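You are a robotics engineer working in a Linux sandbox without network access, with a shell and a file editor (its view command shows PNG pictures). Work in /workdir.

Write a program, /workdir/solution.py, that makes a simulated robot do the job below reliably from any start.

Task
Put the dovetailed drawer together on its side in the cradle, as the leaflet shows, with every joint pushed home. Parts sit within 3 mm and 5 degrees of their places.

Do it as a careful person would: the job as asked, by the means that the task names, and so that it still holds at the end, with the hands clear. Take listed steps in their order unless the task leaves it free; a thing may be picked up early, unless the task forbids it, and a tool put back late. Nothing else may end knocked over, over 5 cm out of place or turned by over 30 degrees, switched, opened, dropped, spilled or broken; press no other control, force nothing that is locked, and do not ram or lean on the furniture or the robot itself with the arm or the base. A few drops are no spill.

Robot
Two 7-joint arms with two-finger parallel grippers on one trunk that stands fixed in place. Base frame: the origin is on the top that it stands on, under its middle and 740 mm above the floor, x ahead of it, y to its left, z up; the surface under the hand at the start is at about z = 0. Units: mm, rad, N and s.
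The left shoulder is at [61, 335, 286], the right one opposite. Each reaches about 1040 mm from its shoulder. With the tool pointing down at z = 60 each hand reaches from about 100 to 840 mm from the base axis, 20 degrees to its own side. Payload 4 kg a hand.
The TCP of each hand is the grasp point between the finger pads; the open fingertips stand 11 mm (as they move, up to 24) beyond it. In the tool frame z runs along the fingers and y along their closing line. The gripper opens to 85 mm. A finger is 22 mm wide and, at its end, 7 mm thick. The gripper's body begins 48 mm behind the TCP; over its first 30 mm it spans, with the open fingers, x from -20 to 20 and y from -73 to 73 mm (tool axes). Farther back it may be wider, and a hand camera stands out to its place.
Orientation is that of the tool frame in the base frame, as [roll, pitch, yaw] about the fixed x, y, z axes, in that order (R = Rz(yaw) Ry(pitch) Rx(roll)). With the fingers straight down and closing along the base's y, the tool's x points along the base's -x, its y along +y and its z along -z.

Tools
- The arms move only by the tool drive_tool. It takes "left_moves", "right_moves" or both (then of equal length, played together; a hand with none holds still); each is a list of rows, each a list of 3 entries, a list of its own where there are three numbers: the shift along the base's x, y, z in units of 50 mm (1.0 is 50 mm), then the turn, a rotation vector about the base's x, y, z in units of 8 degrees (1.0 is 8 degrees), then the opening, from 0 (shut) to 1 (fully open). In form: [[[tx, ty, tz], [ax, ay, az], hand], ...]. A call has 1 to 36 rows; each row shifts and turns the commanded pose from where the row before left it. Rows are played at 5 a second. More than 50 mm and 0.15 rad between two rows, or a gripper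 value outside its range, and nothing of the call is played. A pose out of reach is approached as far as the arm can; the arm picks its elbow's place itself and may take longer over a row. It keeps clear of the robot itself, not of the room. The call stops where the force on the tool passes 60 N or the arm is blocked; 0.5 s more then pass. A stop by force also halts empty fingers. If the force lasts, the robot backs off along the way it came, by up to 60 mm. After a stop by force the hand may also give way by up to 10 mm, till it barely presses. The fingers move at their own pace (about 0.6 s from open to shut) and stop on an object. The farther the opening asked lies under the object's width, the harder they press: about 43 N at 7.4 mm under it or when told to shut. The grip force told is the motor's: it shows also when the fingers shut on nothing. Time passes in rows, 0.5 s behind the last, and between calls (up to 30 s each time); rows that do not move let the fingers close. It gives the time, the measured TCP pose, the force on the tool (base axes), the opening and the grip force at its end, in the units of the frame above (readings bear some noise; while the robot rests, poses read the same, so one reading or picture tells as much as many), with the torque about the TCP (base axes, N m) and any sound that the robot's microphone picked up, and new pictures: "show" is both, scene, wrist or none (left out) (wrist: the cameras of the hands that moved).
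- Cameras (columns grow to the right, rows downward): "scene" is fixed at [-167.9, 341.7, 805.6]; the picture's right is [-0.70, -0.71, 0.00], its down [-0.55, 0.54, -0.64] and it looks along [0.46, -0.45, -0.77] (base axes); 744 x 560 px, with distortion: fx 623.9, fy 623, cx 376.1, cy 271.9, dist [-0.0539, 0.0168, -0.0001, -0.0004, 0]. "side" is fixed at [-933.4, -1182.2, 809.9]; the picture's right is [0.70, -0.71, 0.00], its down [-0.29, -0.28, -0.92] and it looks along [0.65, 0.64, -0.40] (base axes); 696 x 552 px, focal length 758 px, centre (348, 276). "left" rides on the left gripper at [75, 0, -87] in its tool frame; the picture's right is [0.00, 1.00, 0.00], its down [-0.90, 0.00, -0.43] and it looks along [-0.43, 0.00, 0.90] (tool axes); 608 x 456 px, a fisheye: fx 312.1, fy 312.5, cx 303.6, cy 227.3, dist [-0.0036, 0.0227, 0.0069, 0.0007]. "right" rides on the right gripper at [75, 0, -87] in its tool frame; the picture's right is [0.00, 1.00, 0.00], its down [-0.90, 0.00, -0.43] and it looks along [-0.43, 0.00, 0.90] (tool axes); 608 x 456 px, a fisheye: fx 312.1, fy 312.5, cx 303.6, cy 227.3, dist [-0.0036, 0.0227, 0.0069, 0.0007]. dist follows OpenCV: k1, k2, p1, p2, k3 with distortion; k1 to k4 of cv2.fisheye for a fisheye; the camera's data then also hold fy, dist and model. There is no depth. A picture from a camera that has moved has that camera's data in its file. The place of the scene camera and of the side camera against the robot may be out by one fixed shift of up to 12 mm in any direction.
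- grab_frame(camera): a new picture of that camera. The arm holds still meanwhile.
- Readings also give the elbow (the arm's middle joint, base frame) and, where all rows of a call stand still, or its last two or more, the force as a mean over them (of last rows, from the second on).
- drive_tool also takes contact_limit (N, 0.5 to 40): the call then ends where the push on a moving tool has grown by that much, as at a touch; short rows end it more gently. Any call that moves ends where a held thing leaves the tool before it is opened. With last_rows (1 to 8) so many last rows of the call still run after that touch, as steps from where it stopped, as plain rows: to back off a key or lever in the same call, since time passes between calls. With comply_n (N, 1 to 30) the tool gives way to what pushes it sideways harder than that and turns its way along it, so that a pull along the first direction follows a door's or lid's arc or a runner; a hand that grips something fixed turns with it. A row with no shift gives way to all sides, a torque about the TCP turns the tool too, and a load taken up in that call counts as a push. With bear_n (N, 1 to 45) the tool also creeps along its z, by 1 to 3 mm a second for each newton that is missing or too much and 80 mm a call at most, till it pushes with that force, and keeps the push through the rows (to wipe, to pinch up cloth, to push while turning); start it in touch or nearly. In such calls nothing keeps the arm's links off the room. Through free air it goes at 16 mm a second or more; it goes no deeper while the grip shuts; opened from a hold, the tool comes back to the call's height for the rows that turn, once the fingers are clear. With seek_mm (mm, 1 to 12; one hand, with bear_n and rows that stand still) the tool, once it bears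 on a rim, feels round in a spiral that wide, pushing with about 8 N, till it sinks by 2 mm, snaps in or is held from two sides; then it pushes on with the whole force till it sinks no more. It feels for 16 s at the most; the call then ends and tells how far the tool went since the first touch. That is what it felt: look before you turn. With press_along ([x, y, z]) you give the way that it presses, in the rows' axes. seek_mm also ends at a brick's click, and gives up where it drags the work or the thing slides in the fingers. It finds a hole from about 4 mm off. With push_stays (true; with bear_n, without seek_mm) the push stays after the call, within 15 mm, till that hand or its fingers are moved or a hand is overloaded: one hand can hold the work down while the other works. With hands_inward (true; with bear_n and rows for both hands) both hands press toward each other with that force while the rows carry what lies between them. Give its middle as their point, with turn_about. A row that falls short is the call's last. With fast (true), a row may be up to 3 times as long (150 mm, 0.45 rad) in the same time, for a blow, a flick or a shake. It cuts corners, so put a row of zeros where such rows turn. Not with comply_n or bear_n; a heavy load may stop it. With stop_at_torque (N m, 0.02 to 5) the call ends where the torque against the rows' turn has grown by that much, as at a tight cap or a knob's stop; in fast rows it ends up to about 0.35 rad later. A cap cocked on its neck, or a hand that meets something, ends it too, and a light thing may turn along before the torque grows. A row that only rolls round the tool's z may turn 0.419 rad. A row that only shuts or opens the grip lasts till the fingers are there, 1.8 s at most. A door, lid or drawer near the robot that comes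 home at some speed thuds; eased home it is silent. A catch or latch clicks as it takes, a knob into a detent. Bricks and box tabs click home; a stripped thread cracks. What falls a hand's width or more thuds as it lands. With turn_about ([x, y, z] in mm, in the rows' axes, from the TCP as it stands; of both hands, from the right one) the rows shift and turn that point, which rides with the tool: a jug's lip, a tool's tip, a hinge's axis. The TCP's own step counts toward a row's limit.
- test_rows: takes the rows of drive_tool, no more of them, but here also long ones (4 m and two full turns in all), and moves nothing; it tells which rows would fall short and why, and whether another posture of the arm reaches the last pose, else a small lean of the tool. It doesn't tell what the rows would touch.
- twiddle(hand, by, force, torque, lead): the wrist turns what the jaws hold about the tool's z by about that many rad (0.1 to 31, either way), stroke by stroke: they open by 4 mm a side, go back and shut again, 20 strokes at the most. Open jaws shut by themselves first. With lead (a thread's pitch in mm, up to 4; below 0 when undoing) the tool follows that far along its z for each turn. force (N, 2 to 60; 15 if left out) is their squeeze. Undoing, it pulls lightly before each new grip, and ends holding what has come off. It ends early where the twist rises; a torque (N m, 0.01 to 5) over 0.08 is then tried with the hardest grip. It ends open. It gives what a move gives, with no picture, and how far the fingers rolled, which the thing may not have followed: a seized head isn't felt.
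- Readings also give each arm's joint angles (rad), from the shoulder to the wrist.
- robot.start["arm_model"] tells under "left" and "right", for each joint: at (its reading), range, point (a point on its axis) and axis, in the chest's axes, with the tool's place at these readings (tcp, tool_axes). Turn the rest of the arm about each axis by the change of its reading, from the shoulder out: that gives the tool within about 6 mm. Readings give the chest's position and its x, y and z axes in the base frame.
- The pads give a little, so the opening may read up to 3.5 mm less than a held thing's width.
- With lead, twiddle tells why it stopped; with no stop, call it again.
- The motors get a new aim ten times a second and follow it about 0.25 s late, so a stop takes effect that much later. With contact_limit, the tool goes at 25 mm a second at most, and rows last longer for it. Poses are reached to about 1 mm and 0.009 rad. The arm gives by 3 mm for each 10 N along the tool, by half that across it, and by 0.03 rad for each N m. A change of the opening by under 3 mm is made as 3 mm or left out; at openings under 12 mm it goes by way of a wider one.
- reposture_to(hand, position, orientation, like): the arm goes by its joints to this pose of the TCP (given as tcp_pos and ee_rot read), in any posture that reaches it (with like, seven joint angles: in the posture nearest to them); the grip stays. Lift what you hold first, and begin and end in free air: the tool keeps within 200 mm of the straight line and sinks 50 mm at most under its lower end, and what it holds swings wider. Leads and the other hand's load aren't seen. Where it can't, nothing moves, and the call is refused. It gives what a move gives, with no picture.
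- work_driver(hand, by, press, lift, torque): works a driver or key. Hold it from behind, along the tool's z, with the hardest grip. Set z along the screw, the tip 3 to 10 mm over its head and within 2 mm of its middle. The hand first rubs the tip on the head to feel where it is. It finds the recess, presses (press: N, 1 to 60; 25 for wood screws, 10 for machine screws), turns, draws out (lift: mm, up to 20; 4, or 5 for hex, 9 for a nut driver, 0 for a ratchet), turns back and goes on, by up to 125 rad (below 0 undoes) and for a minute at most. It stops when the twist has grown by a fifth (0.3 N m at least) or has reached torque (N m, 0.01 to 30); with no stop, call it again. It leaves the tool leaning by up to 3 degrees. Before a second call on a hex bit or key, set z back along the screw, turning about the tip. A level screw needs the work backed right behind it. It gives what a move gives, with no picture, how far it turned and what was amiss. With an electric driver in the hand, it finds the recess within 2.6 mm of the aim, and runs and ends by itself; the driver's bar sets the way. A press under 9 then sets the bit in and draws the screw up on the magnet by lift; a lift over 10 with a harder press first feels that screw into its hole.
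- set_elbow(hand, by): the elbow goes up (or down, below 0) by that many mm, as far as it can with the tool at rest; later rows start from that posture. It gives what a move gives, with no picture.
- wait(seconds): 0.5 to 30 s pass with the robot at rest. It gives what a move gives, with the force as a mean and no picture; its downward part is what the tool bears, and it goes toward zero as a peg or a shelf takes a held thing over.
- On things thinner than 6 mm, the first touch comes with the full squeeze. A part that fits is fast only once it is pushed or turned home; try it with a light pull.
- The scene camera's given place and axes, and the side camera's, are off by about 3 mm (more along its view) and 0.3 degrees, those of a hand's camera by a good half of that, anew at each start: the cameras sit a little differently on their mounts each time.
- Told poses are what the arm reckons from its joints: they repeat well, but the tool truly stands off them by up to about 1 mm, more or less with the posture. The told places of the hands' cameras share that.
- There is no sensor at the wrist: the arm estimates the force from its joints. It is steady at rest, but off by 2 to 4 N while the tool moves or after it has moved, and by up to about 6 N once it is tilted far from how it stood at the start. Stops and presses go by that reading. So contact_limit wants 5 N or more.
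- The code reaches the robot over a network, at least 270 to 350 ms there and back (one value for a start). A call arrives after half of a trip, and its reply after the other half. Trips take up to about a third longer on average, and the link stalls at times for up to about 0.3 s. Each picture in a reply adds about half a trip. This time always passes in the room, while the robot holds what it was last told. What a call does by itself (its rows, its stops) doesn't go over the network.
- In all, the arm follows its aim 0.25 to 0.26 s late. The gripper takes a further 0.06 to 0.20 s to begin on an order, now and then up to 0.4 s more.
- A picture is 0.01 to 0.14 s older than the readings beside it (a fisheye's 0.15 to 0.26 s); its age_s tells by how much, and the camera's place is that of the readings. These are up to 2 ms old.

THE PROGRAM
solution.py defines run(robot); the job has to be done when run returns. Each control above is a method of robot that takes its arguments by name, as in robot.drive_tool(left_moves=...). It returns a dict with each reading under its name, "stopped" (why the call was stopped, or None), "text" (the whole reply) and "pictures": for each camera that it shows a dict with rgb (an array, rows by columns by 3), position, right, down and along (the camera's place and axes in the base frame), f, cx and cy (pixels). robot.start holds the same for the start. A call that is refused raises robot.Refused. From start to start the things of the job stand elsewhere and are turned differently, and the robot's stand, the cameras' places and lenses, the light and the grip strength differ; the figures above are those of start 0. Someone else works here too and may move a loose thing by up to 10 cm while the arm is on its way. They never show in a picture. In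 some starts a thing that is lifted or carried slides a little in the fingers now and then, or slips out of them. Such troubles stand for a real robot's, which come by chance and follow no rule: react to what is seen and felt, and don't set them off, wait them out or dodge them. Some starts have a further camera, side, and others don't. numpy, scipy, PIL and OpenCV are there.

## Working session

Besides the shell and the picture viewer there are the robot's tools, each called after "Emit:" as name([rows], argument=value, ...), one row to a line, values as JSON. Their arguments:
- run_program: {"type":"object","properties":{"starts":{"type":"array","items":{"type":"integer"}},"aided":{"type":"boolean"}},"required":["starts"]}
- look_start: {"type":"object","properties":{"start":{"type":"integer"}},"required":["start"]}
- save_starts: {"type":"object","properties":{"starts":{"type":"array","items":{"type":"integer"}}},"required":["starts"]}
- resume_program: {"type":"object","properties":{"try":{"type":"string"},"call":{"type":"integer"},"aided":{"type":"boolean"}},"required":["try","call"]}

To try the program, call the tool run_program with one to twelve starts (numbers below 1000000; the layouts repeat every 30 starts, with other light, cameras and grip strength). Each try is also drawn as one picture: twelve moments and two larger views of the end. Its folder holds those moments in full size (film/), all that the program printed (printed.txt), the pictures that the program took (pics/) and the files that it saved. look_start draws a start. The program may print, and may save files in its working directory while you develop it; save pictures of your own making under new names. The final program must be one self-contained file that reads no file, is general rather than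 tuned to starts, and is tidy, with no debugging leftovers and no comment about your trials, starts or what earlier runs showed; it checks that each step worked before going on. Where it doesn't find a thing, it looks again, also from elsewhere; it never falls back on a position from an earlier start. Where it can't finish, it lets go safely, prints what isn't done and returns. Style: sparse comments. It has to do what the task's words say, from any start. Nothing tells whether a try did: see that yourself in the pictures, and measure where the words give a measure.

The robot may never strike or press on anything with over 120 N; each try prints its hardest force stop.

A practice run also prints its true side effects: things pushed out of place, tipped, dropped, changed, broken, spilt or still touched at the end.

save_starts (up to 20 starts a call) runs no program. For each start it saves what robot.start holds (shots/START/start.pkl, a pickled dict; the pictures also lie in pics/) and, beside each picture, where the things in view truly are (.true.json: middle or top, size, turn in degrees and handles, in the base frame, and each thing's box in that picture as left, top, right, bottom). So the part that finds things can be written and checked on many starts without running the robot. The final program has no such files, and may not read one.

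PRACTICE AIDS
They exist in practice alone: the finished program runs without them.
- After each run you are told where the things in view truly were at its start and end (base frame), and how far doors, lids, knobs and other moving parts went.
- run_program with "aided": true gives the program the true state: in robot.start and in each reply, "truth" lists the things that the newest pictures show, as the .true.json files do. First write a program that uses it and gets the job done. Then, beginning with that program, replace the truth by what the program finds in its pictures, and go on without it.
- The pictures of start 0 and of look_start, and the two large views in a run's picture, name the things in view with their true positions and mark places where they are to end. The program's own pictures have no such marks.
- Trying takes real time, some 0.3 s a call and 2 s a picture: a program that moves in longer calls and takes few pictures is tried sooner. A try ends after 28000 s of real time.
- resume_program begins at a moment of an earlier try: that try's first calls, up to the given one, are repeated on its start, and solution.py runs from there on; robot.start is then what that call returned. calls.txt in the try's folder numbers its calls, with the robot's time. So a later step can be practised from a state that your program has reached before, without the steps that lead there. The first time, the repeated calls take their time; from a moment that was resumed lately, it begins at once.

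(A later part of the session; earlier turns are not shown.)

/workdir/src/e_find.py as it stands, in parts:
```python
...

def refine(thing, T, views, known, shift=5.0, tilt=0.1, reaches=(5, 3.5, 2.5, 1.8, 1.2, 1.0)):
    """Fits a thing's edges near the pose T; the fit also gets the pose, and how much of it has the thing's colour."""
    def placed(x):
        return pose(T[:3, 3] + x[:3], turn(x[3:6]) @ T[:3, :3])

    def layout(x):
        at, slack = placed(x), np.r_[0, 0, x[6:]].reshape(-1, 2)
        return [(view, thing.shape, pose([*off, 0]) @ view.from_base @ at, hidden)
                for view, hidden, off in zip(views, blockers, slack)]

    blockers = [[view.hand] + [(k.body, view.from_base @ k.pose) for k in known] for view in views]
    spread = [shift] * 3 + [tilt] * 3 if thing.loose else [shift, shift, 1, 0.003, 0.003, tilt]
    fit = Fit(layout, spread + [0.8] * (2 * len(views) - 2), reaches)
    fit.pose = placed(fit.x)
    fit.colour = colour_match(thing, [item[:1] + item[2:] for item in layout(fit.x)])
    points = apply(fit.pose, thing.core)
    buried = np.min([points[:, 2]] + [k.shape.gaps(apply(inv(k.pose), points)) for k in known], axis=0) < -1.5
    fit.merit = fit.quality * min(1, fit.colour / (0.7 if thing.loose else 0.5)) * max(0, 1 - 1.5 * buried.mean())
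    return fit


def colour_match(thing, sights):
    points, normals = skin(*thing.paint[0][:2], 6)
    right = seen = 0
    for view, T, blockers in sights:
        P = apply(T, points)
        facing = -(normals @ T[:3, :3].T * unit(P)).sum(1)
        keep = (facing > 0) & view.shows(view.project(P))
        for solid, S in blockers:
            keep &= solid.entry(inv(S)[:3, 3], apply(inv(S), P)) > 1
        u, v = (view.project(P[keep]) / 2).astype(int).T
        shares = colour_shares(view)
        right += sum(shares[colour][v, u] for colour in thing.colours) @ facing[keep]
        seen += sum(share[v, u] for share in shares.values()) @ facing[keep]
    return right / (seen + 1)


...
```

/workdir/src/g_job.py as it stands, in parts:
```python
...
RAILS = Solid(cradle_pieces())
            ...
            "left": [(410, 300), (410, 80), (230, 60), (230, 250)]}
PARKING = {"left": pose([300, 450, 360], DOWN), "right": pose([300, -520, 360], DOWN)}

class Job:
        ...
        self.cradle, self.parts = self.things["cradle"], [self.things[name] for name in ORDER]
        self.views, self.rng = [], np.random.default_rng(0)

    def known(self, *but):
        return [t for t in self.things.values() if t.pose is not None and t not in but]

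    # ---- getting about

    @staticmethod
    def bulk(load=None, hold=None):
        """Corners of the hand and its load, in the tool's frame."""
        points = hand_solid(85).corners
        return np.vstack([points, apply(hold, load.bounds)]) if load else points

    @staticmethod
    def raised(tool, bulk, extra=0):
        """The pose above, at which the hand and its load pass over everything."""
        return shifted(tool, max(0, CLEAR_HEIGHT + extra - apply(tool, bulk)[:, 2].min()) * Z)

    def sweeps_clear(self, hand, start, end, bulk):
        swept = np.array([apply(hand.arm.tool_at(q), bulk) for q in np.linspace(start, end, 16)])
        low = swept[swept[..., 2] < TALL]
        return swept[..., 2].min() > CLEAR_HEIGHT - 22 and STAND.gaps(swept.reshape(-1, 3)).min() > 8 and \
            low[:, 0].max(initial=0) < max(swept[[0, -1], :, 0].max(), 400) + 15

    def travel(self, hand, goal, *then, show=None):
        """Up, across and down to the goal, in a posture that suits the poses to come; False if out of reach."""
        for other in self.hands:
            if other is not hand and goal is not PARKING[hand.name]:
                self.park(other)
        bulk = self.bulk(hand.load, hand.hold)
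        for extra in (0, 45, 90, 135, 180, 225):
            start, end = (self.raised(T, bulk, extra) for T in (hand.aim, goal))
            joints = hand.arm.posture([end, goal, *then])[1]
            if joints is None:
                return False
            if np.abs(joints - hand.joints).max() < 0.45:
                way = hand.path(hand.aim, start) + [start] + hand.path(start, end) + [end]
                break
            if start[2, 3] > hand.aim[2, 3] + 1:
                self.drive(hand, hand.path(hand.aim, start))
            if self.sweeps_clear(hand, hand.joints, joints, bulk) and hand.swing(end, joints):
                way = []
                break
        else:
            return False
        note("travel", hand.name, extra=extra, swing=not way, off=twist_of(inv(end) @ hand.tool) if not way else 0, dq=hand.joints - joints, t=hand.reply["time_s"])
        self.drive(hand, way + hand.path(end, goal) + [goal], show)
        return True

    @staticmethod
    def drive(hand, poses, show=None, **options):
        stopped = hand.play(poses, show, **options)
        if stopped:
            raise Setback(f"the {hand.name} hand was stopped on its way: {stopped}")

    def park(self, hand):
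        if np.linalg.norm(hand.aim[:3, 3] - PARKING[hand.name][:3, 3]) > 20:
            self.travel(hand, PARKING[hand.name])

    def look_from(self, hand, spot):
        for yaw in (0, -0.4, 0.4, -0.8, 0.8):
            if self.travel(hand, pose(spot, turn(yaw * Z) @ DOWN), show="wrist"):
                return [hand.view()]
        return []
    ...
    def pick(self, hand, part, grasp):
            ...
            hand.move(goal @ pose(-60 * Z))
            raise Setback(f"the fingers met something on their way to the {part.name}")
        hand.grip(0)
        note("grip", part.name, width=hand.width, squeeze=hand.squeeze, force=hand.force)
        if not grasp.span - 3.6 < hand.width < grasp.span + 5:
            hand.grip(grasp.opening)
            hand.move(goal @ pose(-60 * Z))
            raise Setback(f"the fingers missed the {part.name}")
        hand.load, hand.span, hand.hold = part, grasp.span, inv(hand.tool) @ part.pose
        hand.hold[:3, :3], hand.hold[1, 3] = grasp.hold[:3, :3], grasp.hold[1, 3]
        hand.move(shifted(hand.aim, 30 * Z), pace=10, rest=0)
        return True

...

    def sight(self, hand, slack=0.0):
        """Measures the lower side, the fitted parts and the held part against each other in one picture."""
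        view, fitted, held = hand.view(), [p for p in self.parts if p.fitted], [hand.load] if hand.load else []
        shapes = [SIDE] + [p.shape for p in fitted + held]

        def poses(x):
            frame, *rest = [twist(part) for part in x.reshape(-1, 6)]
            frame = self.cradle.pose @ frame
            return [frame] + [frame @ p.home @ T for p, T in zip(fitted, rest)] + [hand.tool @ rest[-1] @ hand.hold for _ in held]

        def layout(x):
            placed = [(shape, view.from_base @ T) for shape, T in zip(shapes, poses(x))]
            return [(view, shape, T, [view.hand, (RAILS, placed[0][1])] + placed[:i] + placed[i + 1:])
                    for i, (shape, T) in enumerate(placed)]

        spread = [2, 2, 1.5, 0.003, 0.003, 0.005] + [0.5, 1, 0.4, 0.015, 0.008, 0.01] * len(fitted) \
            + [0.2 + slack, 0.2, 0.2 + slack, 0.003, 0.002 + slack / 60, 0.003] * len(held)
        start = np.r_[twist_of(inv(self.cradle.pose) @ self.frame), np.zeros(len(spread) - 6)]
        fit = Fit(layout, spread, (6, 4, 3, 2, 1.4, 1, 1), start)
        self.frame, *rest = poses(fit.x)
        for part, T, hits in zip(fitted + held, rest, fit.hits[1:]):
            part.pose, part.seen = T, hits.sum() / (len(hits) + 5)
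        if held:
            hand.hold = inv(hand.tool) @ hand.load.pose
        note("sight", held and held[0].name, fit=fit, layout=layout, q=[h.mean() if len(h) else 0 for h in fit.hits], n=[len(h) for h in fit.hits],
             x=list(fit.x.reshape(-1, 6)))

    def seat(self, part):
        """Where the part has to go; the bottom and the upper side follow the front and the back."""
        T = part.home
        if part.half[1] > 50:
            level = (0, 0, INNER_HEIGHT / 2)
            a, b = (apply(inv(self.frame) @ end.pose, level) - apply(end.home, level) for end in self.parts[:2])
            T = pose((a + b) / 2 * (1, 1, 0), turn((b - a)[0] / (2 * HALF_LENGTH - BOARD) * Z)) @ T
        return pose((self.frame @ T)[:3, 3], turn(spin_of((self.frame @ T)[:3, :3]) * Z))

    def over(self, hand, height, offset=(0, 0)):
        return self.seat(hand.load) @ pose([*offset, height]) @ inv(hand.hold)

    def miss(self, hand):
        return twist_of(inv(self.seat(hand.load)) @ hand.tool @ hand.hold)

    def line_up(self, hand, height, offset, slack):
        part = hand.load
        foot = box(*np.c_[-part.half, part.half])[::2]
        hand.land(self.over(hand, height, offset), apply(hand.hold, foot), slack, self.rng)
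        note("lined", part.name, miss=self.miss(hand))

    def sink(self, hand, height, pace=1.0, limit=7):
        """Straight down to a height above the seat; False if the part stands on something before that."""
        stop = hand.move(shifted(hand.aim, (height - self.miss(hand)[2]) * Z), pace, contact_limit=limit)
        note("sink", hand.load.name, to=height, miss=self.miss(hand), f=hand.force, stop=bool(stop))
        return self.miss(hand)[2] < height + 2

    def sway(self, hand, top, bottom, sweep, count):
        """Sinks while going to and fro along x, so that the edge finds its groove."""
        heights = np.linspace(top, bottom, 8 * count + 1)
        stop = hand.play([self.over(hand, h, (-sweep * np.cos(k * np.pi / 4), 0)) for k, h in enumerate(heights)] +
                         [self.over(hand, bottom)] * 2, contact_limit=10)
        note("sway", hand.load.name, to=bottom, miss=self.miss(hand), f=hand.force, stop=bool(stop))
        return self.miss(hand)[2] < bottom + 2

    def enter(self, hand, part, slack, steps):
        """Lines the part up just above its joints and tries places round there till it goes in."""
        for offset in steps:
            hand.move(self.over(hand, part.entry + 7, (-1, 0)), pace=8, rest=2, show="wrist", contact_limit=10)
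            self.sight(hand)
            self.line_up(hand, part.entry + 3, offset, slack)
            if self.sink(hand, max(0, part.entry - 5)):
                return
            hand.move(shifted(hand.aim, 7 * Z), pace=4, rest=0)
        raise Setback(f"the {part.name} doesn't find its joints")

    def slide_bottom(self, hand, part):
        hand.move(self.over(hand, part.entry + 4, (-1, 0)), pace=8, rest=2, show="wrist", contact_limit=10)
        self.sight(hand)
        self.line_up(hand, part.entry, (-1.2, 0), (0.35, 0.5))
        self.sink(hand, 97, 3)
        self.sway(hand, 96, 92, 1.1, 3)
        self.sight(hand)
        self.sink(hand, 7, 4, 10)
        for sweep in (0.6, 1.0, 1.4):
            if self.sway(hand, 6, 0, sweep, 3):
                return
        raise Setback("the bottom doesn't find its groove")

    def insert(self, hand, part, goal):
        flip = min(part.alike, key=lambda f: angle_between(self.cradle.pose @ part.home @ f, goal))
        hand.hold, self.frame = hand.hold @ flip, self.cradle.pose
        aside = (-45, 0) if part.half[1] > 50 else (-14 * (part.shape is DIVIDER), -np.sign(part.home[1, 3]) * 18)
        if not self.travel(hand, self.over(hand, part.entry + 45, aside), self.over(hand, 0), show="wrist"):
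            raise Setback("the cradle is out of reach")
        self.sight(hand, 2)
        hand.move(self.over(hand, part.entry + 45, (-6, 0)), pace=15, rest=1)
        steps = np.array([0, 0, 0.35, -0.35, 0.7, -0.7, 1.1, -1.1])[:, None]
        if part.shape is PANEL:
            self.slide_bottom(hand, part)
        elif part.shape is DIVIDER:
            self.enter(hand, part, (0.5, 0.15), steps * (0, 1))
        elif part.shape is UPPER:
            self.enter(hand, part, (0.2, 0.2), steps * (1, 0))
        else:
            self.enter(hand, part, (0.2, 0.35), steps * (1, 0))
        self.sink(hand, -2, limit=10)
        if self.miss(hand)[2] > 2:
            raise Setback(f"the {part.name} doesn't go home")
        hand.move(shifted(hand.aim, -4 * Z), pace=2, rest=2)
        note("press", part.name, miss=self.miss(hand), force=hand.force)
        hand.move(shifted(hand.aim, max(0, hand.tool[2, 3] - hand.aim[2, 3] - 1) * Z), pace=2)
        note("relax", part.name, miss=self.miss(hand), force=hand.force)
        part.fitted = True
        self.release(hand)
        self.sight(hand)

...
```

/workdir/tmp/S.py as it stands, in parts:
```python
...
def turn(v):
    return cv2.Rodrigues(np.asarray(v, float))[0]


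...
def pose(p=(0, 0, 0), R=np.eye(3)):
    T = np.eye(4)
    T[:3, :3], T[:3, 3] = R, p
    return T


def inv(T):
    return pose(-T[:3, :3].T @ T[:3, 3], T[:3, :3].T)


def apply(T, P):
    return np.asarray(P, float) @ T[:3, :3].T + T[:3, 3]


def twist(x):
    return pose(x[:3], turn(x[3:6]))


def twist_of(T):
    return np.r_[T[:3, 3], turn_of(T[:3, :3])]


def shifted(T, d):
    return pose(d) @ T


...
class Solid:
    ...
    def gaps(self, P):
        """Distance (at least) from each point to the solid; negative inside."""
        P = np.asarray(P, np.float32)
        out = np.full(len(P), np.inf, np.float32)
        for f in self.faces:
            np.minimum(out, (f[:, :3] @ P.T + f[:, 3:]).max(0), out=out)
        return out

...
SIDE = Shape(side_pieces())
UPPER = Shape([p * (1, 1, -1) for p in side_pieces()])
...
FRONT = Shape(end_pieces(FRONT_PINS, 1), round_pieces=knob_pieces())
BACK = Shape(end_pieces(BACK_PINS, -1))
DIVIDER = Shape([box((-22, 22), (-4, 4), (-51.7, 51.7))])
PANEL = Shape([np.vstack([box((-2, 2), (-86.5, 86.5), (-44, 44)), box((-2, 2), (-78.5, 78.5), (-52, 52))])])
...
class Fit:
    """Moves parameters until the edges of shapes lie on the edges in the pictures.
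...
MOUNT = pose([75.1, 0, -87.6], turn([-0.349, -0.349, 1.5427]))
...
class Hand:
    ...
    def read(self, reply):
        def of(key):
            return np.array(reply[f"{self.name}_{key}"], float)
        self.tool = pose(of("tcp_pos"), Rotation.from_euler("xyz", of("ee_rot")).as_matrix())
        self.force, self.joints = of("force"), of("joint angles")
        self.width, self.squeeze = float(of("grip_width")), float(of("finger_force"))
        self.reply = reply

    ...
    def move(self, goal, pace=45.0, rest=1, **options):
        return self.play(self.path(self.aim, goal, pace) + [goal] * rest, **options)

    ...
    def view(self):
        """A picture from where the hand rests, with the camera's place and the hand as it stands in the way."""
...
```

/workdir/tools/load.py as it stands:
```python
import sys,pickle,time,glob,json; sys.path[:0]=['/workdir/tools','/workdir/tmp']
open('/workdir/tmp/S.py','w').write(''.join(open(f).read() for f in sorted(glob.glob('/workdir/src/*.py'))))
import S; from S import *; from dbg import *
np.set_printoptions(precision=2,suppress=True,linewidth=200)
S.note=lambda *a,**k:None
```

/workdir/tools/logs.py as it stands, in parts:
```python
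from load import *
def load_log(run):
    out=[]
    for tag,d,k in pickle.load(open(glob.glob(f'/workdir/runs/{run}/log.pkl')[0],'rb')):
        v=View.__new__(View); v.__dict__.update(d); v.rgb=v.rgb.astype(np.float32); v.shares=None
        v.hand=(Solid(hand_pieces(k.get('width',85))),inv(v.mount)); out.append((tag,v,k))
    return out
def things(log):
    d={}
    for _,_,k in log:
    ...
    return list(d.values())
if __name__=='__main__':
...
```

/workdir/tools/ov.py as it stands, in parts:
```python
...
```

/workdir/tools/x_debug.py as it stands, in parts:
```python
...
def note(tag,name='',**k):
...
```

View /workdir/runs/019_start69/film.png

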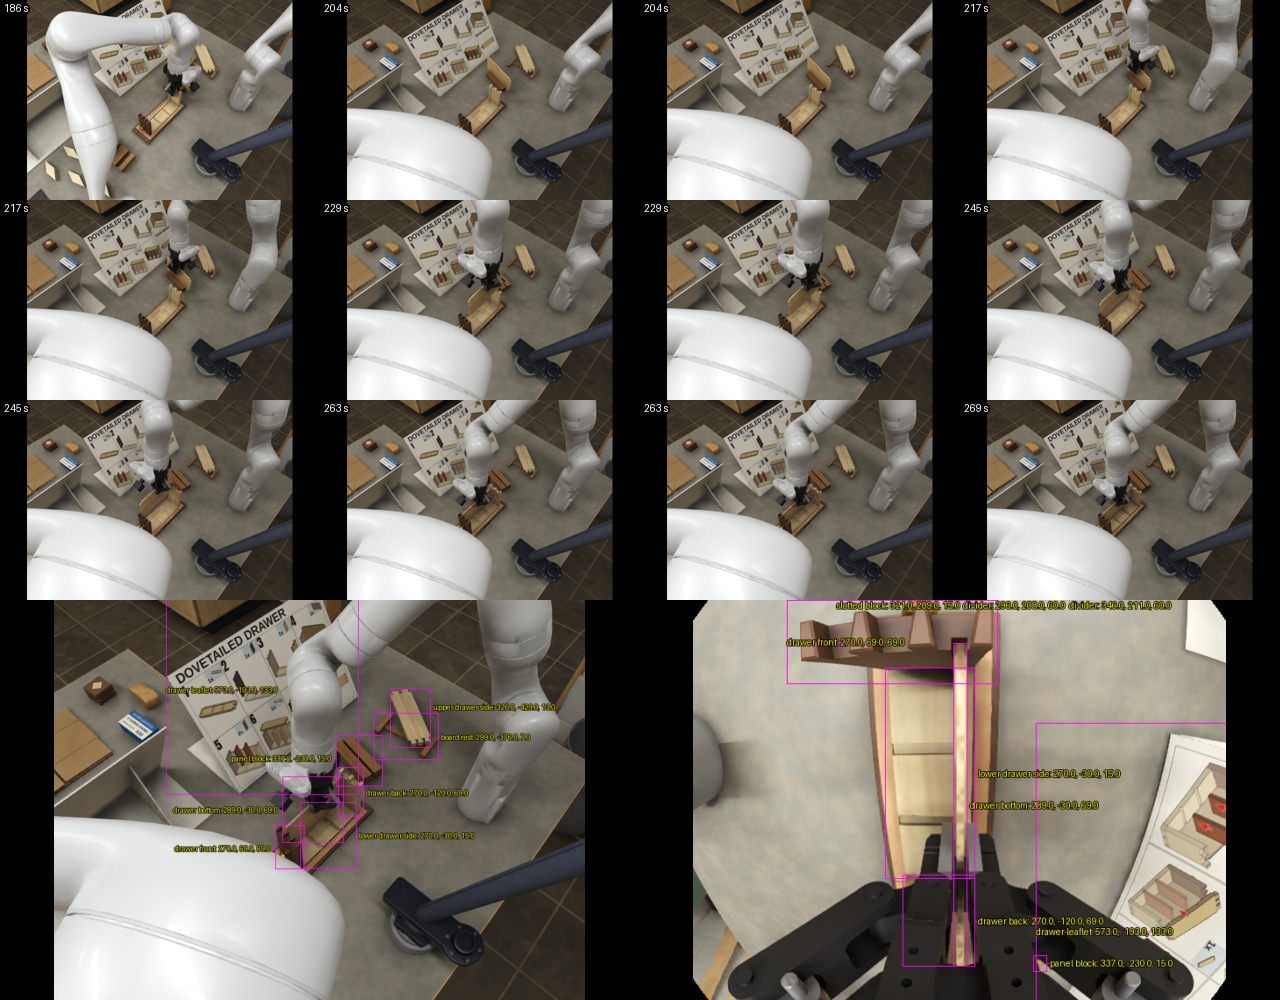

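```bash
cd /workdir; cat > tools/t17.py <<'EOF'
from logs import *
for run,idx in (('019_start69',range(5)),('013_start69',range(28,34))):
  log=load_log(run)
  for i in idx:
    _,v,k=log[i]
    tr={t['name']:t for t in k['truth'] or []}
    print(run,i,'tool',v.tool[:3,3],'hold',None if k['hold'] is None else twist_of(k['hold'])[:3],'est',k['things']['bottom'][0][:3,3],'cradle',k['things']['cradle'][0][:3,3],'true',tr.get('drawer bottom',{}).get('centre'), 'mount',twist_of(inv(MOUNT)@v.mount)*[1,1,1,1e3,1e3,1e3])
print(tr.get('drawer bottom'))
EOF
python tools/t17.py
```

```text
019_start69 0 tool [ 338.5 -220.8  199.7] hold None est [ 337.46 -227.67   57.65] cradle [270.41 -30.43  16.51] true [337.0, -227.0, 60.0] mount [-0.32  0.9   0.17 -0.44  0.61  1.12]
019_start69 1 tool [ 338.3 -222.3  151. ] hold None est [ 337.47 -227.37   59.29] cradle [270.41 -30.43  16.51] true [337.0, -227.0, 60.0] mount [-0.32  0.9   0.17 -0.44  0.61  1.12]
019_start69 2 tool [244.1 -29.8 269. ] hold [-0.54  0.   41.89] est [ 336.55 -227.1    59.58] cradle [270.41 -30.43  16.51] true [244.0, -32.0, 227.0] mount [-0.32  0.9   0.17 -0.44  0.61  1.12]
019_start69 3 tool [286.1 -28.9 230.2] hold [-1.17 -0.07 42.95] est [243.97 -31.14 226.06] cradle [270.41 -30.43  16.51] true [286.0, -31.0, 183.0] mount [-0.32  0.9   0.17 -0.44  0.61  1.12]
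019_start69 4 tool [287.6 -28.7 206.1] hold [-1.2   0.02 42.96] est [286.27 -29.49 187.23] cradle [270.41 -30.43  16.51] true [288.0, -31.0, 159.0] mount [-0.32  0.9   0.17 -0.44  0.61  1.12]
013_start69 28 tool [ 338.5 -220.9  198.9] hold [ 2.33 -0.07 48.16] est [ 337.46 -227.67   57.65] cradle [270.41 -30.43  16.51] true [337.0, -227.0, 60.0] mount [ 1.74  0.07  1.78 -0.12  0.61 -1.12]
013_start69 29 tool [ 337.5 -223.6  150.1] hold [ 2.33 -0.07 48.16] est [ 338.09 -227.39   58.5 ] cradle [270.41 -30.43  16.51] true [337.0, -227.0, 60.0] mount [ 1.74  0.07  1.78 -0.12  0.61 -1.12]
013_start69 30 tool [242.7 -29.4 268.8] hold [-0.44  0.   41.49] est [ 337.69 -227.27   59.25] cradle [270.41 -30.43  16.51] true [242.0, -30.0, 228.0] mount [ 1.74  0.07  1.78 -0.12  0.61 -1.12]
013_start69 31 tool [286.9 -28.7 227.3] hold [-0.69  0.01 40.61] est [242.68 -29.93 228.19] cradle [270.41 -30.43  16.51] true [287.0, -29.0, 186.0] mount [ 1.74  0.07  1.78 -0.12  0.61 -1.12]
013_start69 32 tool [287.4 -28.9 200.5] hold [-0.61  0.01 40.61] est [286.89 -29.68 186.7 ] cradle [270.41 -30.43  16.51] true [287.0, -30.0, 159.0] mount [ 1.74  0.07  1.78 -0.12  0.61 -1.12]
013_start69 33 tool [287.4 -28.3 184.4] hold [-0.61  0.01 40.62] est [287.35 -29.72 159.89] cradle [270.41 -30.43  16.51] true [288.0, -30.0, 69.0] mount [ 1.74  0.07  1.78 -0.12  0.61 -1.12]
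{'name': 'drawer bottom', 'centre': [288.0, -30.0, 69.0], 'size': [173.0, 4.0, 104.0], 'yaw': -90.0, 'tilt': 0, 'foot_top_z': [17.0, 121.0]}
```

```bash
cd /workdir; cat > tools/e3.py <<'EOF'

def experiment(job,hand):
    import json
    hand.aim=pose([287.6,-28.7,205.6],hand.tool[:3,:3])
    for dz in (0,20,20,20,10,8,5,4):
        hand.move(shifted(hand.aim,-dz*Z),4,contact_limit=10,show="wrist"); hand.view()
        note('step',tool=twist_of(hand.tool),f=hand.force,t=[(t['name'][7:],t['centre'],t['tilt'],t.get('foot_top_z')) for t in hand.reply['truth'] if t['name'] in('drawer front','drawer back','drawer bottom')])
EOF
export OMP_NUM_THREADS=1 OPENBLAS_NUM_THREADS=1; python tools/resume.py 019_start69 4 tools/e3.py
```

```text
call 21 right bottom
```

Emit:
resume_program(try="019_start69", call=103, aided=true)

```text
start 69: the program ran to its end; ended at 261 s after 8 calls; force stops 0; side effects: dovetail bottom is still touched; picture: runs/020_start69/film.png
truly, at the start (base frame, mm): drawer front middle [414.0, 63.0, 60.0], turned 31.0 degrees; drawer back middle [395.0, 214.0, 68.0], turned 4.0 degrees; drawer bottom middle [337.0, -227.0, 60.0], turned -13.0 degrees; divider middle [296.0, 208.0, 60.0], turned 4.0 degrees; divider middle [346.0, 211.0, 60.0], turned 4.0 degrees; upper drawer side middle [326.0, -429.0, 13.0], turned -38.0 degrees; drawer leaflet middle [573.0, -193.0, 133.0], turned -90.0 degrees; slotted block middle [321.0, 209.0, 15.0], turned 4.0 degrees; carton leaflet middle [581.0, 305.0, 133.0], turned 90.0 degrees; slim diamond middle [420.0, 325.0, 10.0], turned -83.0 degrees; panel block middle [337.0, -230.0, 15.0], turned -103.0 degrees; slim diamond middle [325.0, 372.0, 10.0], turned -86.0 degrees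; lower drawer side middle [270.0, -30.0, 15.0], turned -90.0 degrees; slim diamond middle [230.0, 325.0, 10.0], turned -96.0 degrees; slim diamond middle [420.0, 420.0, 10.0], turned -99.0 degrees; board rest middle [299.0, -376.0, 7.0], turned -83.0 degrees
truly, at the end (base frame, mm): drawer front middle [269.0, 69.0, 69.0], turned -90.0 degrees; drawer back middle [269.0, -121.0, 69.0], turned -90.0 degrees; drawer bottom middle [288.0, -30.0, 76.0], turned -90.0 degrees; divider middle [296.0, 208.0, 60.0], turned 4.0 degrees; divider middle [346.0, 211.0, 60.0], turned 4.0 degrees; upper drawer side middle [326.0, -429.0, 13.0], turned -38.0 degrees; lower drawer side middle [269.0, -30.0, 15.0], turned -90.0 degrees; panel block middle [337.0, -230.0, 15.0], turned -103.0 degrees; slotted block middle [321.0, 209.0, 15.0], turned 4.0 degrees; drawer leaflet middle [573.0, -193.0, 133.0], turned -90.0 degrees; slim diamond middle [230.0, 420.0, 10.0], turned -82.0 degrees; slim diamond middle [325.0, 372.0, 10.0], turned -86.0 degrees; board rest middle [299.0, -376.0, 7.0], turned -83.0 degrees; slim diamond middle [420.0, 420.0, 10.0], turned -99.0 degrees; slim diamond middle [230.0, 325.0, 10.0], turned -96.0 degrees; ten-sided frame middle [285.0, 600.0, 12.0], turned -90.0 degrees
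fitted [1, 1, 0, 0, 0, 0] calls 8 views 8
```

```bash
cd /workdir; cat runs/020_start69/notes.txt | cut -c1-330; python tools/ov.py 020_start69 1.5 150,0,460,456 0r 1r 2r 3r 4r 5r 6r 7r
```

```text
#1 v0 step  tool=[287.10 -28.70 205.30 | -2215 -2216 -9] f=[-0.3  0.9 -0.9] t=((front (269.00 69.00 69.00) 0 (9.00 129.00)) (back (269.00 -119.00 69.00) 0 (9.00 129.00)) (bottom (287.00 -31.00 164.00) 1 (110.00 217.00)))
#2 v1 step  tool=[287.70 -28.60 185.10 | -2213 -2213 -17] f=[-0.3  0.8 -0.3] t=((front (269.00 69.00 69.00) 0 (9.00 129.00)) (back (269.00 -121.00 69.00) 2 (9.00 129.00)) (bottom (288.00 -30.00 143.00) 1 (90.00 196.00)))
#3 v2 step  tool=[287.20 -29.00 164.90 | -2214 -2214 -15] f=[ 0.4  0.1 -1.5] t=((front (269.00 69.00 69.00) 0 (9.00 129.00)) (back (269.00 -121.00 69.00) 2 (9.00 129.00)) (bottom (287.00 -31.00 123.00) 1 (70.00 176.00)))
#4 v3 step  tool=[287.90 -28.40 144.70 | -2213 -2213 -17] f=[ 1.   0.2 -1.3] t=((front (269.00 69.00 69.00) 0 (9.00 129.00)) (back (269.00 -121.00 69.00) 2 (9.00 129.00)) (bottom (288.00 -30.00 103.00) 1 (50.00 156.00)))
#5 v4 step  tool=[288.10 -28.30 135.20 | -2213 -2213 -17] f=[ 0.6  0.2 -1.7] t=((front (269.00 69.00 69.00) 0 (9.00 129.00)) (back (269.00 -121.00 69.00) 2 (9.00 129.00)) (bottom (288.00 -30.00 93.00) 1 (40.00 146.00)))
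#6 v5 step  tool=[287.80 -28.30 127.10 | -2213 -2213 -17] f=[ 0.8 -0.3 -1.4] t=((front (269.00 69.00 69.00) 0 (9.00 129.00)) (back (269.00 -121.00 69.00) 2 (9.00 129.00)) (bottom (288.00 -30.00 85.00) 1 (32.00 138.00)))
#7 v6 step  tool=[287.70 -28.30 122.10 | -2213 -2213 -17] f=[ 0.5  0.  -1. ] t=((front (269.00 69.00 69.00) 0 (9.00 129.00)) (back (269.00 -121.00 69.00) 1 (9.00 129.00)) (bottom (288.00 -30.00 80.00) 1 (27.00 133.00)))
#8 v7 step  tool=[287.60 -28.40 117.90 | -2213 -2213 -17] f=[-0.1  0.2 -0.9] t=((front (269.00 69.00 69.00) 0 (9.00 129.00)) (back (269.00 -121.00 69.00) 1 (9.00 129.00)) (bottom (288.00 -30.00 76.00) 1 (23.00 129.00)))
```

View /workdir/tmp/a.png

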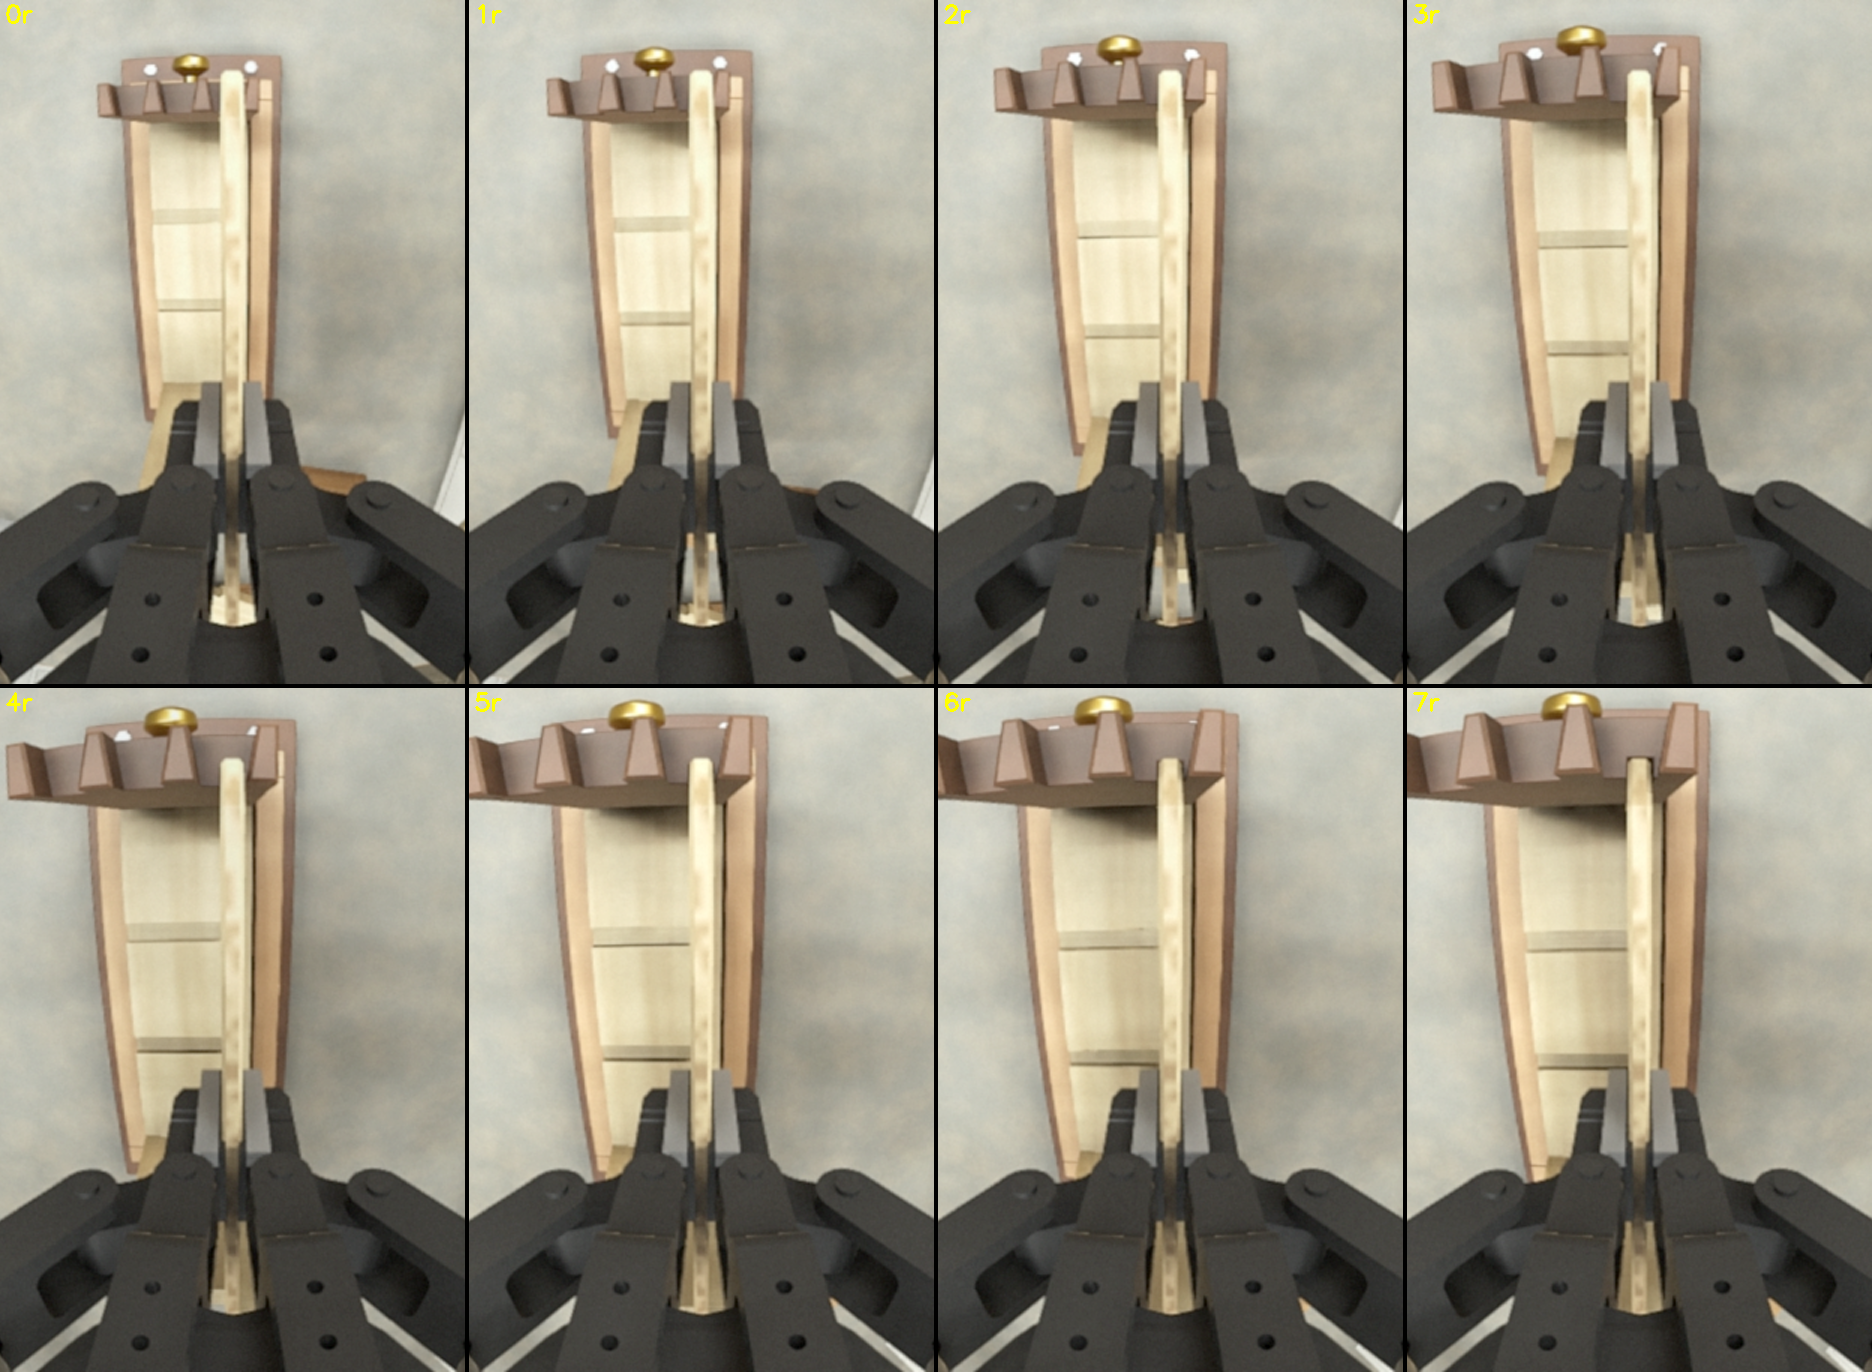

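```bash
cd /workdir; cat > tools/t18.py <<'EOF'
from logs import *
for run,idx,h0 in (('019_start69',(2,3,4),2),('020_start69',range(8),None),('013_start69',range(30,33),30)):
  log=load_log(run)
  if h0 is not None: hold=log[h0][2]['hold']
  for i in idx:
    _,v,k=log[i]
    t={t['name']:t for t in k['truth'] or []}['drawer bottom']
    def layout(x): return [(v,PANEL,v.from_base@v.tool@pose([x[0],0,x[1]],turn(x[2]*Y))@twist([0,x[3],0,x[4],0,x[5]])@hold if 0 else v.from_base@v.tool@twist([x[0],x[3],x[1],x[4],x[2],x[5]])@hold,[v.hand])]
    out=[]
    for sp in ((0.5,5,0.003),(2,5,0.01),(3,5,0.05)):
        f=Fit(layout,sp+(0.3,0.003,0.003),(4,3,2,1.4,1,1))
        out.append('x%.1f z%.1f(%.1f) p%.0f(%.0f) q%.2f'%(f.x[0],f.x[1],f.covariance[1,1]**.5,f.x[2]*1e3,f.covariance[2,2]**.5*1e3,f.quality))
    print(run,i,'true dz %.1f'%((v.tool@hold)[2,3]-t['centre'][2]),'dy %.1f'%(t['centre'][1]-(v.tool@hold)[1,3]),t['tilt'],t['foot_top_z'][1]-t['foot_top_z'][0],' | '.join(out))
EOF
python tools/t18.py
```

```text
019_start69 2 true dz 0.1 dy -1.5 2 109.0 x-0.0 z2.1(1.2) p-0(3) q0.54 | x-0.0 z2.0(1.3) p-1(10) q0.54 | x-0.0 z1.6(2.1) p-10(34) q0.54
019_start69 3 true dz 5.3 dy -2.1 1 105.0 x-0.3 z5.2(1.3) p-0(3) q0.56 | x-1.5 z-4.0(1.1) p1(10) q0.66 | x-1.5 z-3.1(2.0) p15(28) q0.66
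019_start69 4 true dz 5.2 dy -2.1 1 107.0 x-0.5 z3.6(1.1) p-0(3) q0.69 | x-0.8 z1.5(1.2) p-2(10) q0.70 | x-0.6 z-0.1(2.4) p-38(37) q0.69
020_start69 0 true dz -0.6 dy -2.2 1 107.0 x-0.2 z1.4(1.2) p-0(3) q0.58 | x-0.2 z1.1(1.3) p-2(10) q0.57 | x-0.1 z-0.1(2.0) p-29(33) q0.57
020_start69 1 true dz 0.2 dy -1.5 1 106.0 x-0.1 z1.4(1.2) p-0(3) q0.57 | x-0.2 z1.1(1.3) p-2(10) q0.56 | x-0.4 z-0.6(1.9) p-14(34) q0.60
020_start69 2 true dz 0.0 dy -2.0 1 106.0 x-0.2 z1.0(1.0) p-0(3) q0.68 | x-0.2 z0.8(1.2) p-2(10) q0.66 | x-0.2 z-0.2(1.9) p-21(32) q0.69
020_start69 3 true dz -0.2 dy -1.7 1 106.0 x-0.2 z0.7(0.9) p-0(3) q0.79 | x-0.3 z0.5(1.1) p-1(10) q0.79 | x-0.2 z-0.3(1.9) p-16(31) q0.80
020_start69 4 true dz 0.3 dy -1.8 1 106.0 x-0.2 z0.6(0.9) p-0(3) q0.78 | x-0.3 z0.4(1.1) p-2(10) q0.78 | x-0.2 z-0.4(1.8) p-18(31) q0.78
020_start69 5 true dz 0.2 dy -1.8 1 106.0 x-0.3 z0.5(1.0) p-0(3) q0.72 | x-0.3 z0.3(1.1) p-2(10) q0.71 | x-0.2 z-0.7(1.9) p-24(31) q0.73
020_start69 6 true dz 0.2 dy -1.8 1 106.0 x-0.3 z0.4(1.0) p-0(3) q0.70 | x-0.3 z0.2(1.1) p-2(10) q0.70 | x-0.3 z-0.8(1.9) p-22(32) q0.71
020_start69 7 true dz 0.0 dy -1.7 1 106.0 x-0.3 z0.7(1.0) p-0(3) q0.78 | x-0.4 z0.4(1.1) p-2(10) q0.79 | x-0.3 z-0.7(1.9) p-25(32) q0.78
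013_start69 30 true dz -0.7 dy -0.3 0 104.0 x-0.4 z-1.0(0.9) p-0(3) q0.70 | x-0.5 z-1.3(1.0) p-0(10) q0.70 | x-0.5 z-1.3(1.8) p-0(29) q0.70
013_start69 31 true dz -0.2 dy 0.5 1 105.0 x-0.2 z-0.4(1.1) p-0(3) q0.58 | x-0.3 z-0.6(1.2) p-0(10) q0.58 | x-0.3 z-0.6(1.9) p-0(30) q0.58
013_start69 32 true dz 0.0 dy -0.5 0 105.0 x-0.3 z-0.5(1.0) p-0(3) q0.60 | x-0.3 z-0.7(1.2) p0(10) q0.60 | x-0.3 z-0.7(1.8) p-0(30) q0.59
```

```bash
cd /workdir; python - <<'EOF'
s=open('src/e_find.py').read()
old=s[s.index("def refine("):s.index("def colour_match")]
new='''def levelled(thing, T):
    """A board that stands on an edge has that edge level; gives its pose so and the axis that it can't turn about."""
    thin, *others = np.argsort(thing.half)
    edge, post = sorted(T[:3, others].T, key=lambda axis: abs(axis[2]))
    if abs(edge[2]) > 0.07 or abs(post[2]) < 0.9:
        return T, None
    normal = np.cross(edge, post)
    return pose(T[:3, 3], turn(-np.arctan(edge[2] / post[2]) * normal) @ T[:3, :3]), thin


def refine(thing, T, views, known, shift=5.0, tilt=0.1, reaches=(5, 3.5, 2.5, 1.8, 1.2, 1.0)):
    """Fits a thing's edges near the pose T; the fit also gets the pose, and how much of it has the thing's colour."""
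    def layout(x):
        at, slack = T @ twist(x), np.r_[0, 0, x[6:]].reshape(-1, 2)
        return [(view, thing.shape, pose([*off, 0]) @ view.from_base @ at, hidden)
                for view, hidden, off in zip(views, blockers, slack)]

    blockers = [[view.hand] + [(k.body, view.from_base @ k.pose) for k in known] for view in views]
    spread = [shift] * 3 + [tilt] * 3 if thing.loose else [shift, shift, 1, 0.003, 0.003, tilt]
    T, fixed = levelled(thing, T) if thing.loose else (T, None)
    if fixed is not None:
        spread[3 + fixed] = 0.003
    fit = Fit(layout, spread + [0.8] * (2 * len(views) - 2), reaches)
    fit.pose = T @ twist(fit.x)
    fit.colour = colour_match(thing, [item[:1] + item[2:] for item in layout(fit.x)])
    points = apply(fit.pose, thing.core)
    buried = np.min([points[:, 2]] + [k.shape.gaps(apply(inv(k.pose), points)) for k in known], axis=0) < -1.5
    fit.merit = fit.quality * min(1, fit.colour / (0.7 if thing.loose else 0.5)) * max(0, 1 - 1.5 * buried.mean())
    return fit


'''
s=s.replace(old,new)
open('src/e_find.py','w').write(s)

s=open('src/g_job.py').read()
s=s.replace('''        hand.load, hand.span, hand.hold = part, grasp.span, inv(hand.tool) @ part.pose
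        hand.hold[:3, :3], hand.hold[1, 3] = grasp.hold[:3, :3], grasp.hold[1, 3]
''','''        off = twist_of(inv(hand.tool) @ part.pose @ inv(grasp.hold))
        hand.load, hand.span, hand.hold = part, grasp.span, twist(off * (1, 0, 1, 0, 1, 0)) @ grasp.hold
''')
old=s[s.index("    def sight(self"):s.index("    def seat(self")]
new='''    @staticmethod
    def follow_slip(hand, view):
        """Finds where the load now is between the pads, if the picture shows that it has slid."""
        def slid(x):
            return pose([x[0], 0, x[1]], turn(x[2] * Y)) @ hand.hold

        def layout(x):
            return [(view, hand.load.shape, inv(hand.mount) @ slid(x), [view.hand])]

        down = -hand.tool[2, :3:2]
        firm = Fit(layout, (0.7, 1, 0.006), (3, 2, 1.4, 1))
        tries = [Fit(layout, (4, 8, 0.08), start=(*(drop * down), tip)) for drop in (0, 5, 11) for tip in (0, -0.1, 0.1)]
        best = max((fit for fit in tries if fit.x[:2] @ down > -2), key=lambda fit: fit.evidence, default=firm)
        moved = best.evidence > firm.evidence + 5 + 0.06 * firm.count
        note("slip", hand.load.name, firm=firm, x=firm.x * (1, 1, 1e3), best=best, bx=best.x * (1, 1, 1e3), moved=moved)
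        if moved:
            hand.hold = slid(best.x)

    def sight(self, hand):
        """Measures the lower side, the fitted parts and the held part against each other in one picture."""
        view, fitted, held = hand.view(), [p for p in self.parts if p.fitted], [hand.load] if hand.load else []
        shapes = [SIDE] + [p.shape for p in fitted + held]
        if held:
            self.follow_slip(hand, view)

        def poses(x):
            frame, *rest = [twist(part) for part in x.reshape(-1, 6)]
            frame = self.cradle.pose @ frame
            return [frame] + [frame @ pose(p.home[:3, 3] * (1, 1, 0)) @ T @ pose(p.home[2, 3] * Z) for p, T in zip(fitted, rest)] \\
                + [hand.tool @ rest[-1] @ hand.hold for _ in held]

        def layout(x):
            placed = [(shape, view.from_base @ T) for shape, T in zip(shapes, poses(x))]
            return [(view, shape, T, [view.hand, (RAILS, placed[0][1])] + placed[:i] + placed[i + 1:])
                    for i, (shape, T) in enumerate(placed)]

        spread = [2, 2, 1.5, 0.003, 0.003, 0.005] + [s for p in fitted for s in PLAYS[p.shape]] \\
            + [0.5, 0.2, 0.7, 0.003, 0.004, 0.003] * len(held)
        start = np.r_[twist_of(inv(self.cradle.pose) @ self.frame), np.zeros(len(spread) - 6)]
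        fit = Fit(layout, spread, (6, 4, 3, 2, 1.4, 1, 1), start)
        self.frame, *rest = poses(fit.x)
        for part, T, hits in zip(fitted + held, rest, fit.hits[1:]):
            part.pose, part.seen = T, hits.sum() / (len(hits) + 5)
        if held:
            hand.hold = inv(hand.tool) @ hand.load.pose
        note("sight", held and held[0].name, fit=fit, layout=layout, q=[h.mean() if len(h) else 0 for h in fit.hits], n=[len(h) for h in fit.hits],
             x=list(fit.x.reshape(-1, 6)))

'''
s=s.replace(old,new)
s=s.replace("self.sight(hand, 2)","self.sight(hand)")
s=s.replace('''PARKING = {''','''# how far a fitted part may shift and turn about its foot
PLAYS = {FRONT: (0.3, 0.6, 0.2, 0.01, 0.003, 0.008), BACK: (0.3, 0.6, 0.2, 0.01, 0.003, 0.008),
         PANEL: (0.3, 0.5, 0.2, 0.002, 0.004, 0.002), DIVIDER: (1.5, 0.25, 0.2, 0.003, 0.003, 0.006),
         UPPER: (0.5, 1, 0.5, 0.005, 0.005, 0.004)}
PARKING = {''')
old=s[s.index("    def slide_bottom("):s.index("    def insert(")]
new='''    def slide_bottom(self, hand, part):
        hand.move(self.over(hand, part.entry + 10, (-1, 0)), pace=8, rest=2, show="wrist", contact_limit=10)
        self.sight(hand)
        self.line_up(hand, part.entry + 4, (-1.2, 0), (0.35, 0.5))
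        self.sink(hand, 98, 3)
        self.sway(hand, 98, 88, 1.1, 4)
        self.sight(hand)
        self.sink(hand, 10, 4, 10)
        top = 9
        for sweep in (0.6, 1.0, 1.4):
            if self.sway(hand, top, -1, sweep, 3):
                return
            top = self.miss(hand)[2] + 1.5

'''
s=s.replace(old,new)
s=s.replace('''        if self.miss(hand)[2] > 2:
''','''        if self.miss(hand)[2] > 2 + 6 * (part.shape is PANEL):
''')
open('src/g_job.py','w').write(s)
EOF
export OMP_NUM_THREADS=1 OPENBLAS_NUM_THREADS=1; python tools/resume.py 013_start69 27
```

```text
call 82 left None
```

Emit:
resume_program(try="013_start69", call=82, aided=true)

```text
start 69: the program ran to its end; ended at 600 s after 170 calls; force stops 0; side effects: none; picture: runs/021_start69/film.png
truly, at the start (base frame, mm): drawer front middle [414.0, 63.0, 60.0], turned 31.0 degrees; drawer back middle [395.0, 214.0, 68.0], turned 4.0 degrees; drawer bottom middle [337.0, -227.0, 60.0], turned -13.0 degrees; divider middle [296.0, 208.0, 60.0], turned 4.0 degrees; divider middle [346.0, 211.0, 60.0], turned 4.0 degrees; upper drawer side middle [326.0, -429.0, 13.0], turned -38.0 degrees; drawer leaflet middle [573.0, -193.0, 133.0], turned -90.0 degrees; slotted block middle [321.0, 209.0, 15.0], turned 4.0 degrees; carton leaflet middle [581.0, 305.0, 133.0], turned 90.0 degrees; slim diamond middle [420.0, 325.0, 10.0], turned -83.0 degrees; panel block middle [337.0, -230.0, 15.0], turned -103.0 degrees; slim diamond middle [325.0, 372.0, 10.0], turned -86.0 degrees; lower drawer side middle [270.0, -30.0, 15.0], turned -90.0 degrees; slim diamond middle [230.0, 325.0, 10.0], turned -96.0 degrees; slim diamond middle [420.0, 420.0, 10.0], turned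 -99.0 degrees; board rest middle [299.0, -376.0, 7.0], turned -83.0 degrees
truly, at the end (base frame, mm): drawer front middle [269.0, 69.0, 69.0], turned -90.0 degrees; drawer back middle [269.0, -120.0, 69.0], turned -90.0 degrees; drawer bottom middle [288.0, -30.0, 69.0], turned -90.0 degrees; divider middle [262.0, -2.0, 69.0], turned 90.0 degrees; divider middle [263.0, -58.0, 69.0], turned 90.0 degrees; upper drawer side middle [270.0, -30.0, 123.0], turned -90.0 degrees; slim diamond middle [230.0, 420.0, 10.0], turned -82.0 degrees; slim diamond middle [325.0, 372.0, 10.0], turned -86.0 degrees; slim diamond middle [420.0, 420.0, 10.0], turned -99.0 degrees; slim diamond middle [230.0, 325.0, 10.0], turned -96.0 degrees; ten-sided frame middle [285.0, 600.0, 12.0], turned -90.0 degrees; board rest middle [299.0, -376.0, 7.0], turned -83.0 degrees; slim diamond middle [420.0, 325.0, 10.0], turned -83.0 degrees; slotted block middle [321.0, 209.0, 15.0], turned 4.0 degrees; carton leaflet middle [581.0, 305.0, 133.0], turned 90.0 degrees
fitted [1, 1, 1, 1, 1, 1] calls 170 views 24
```

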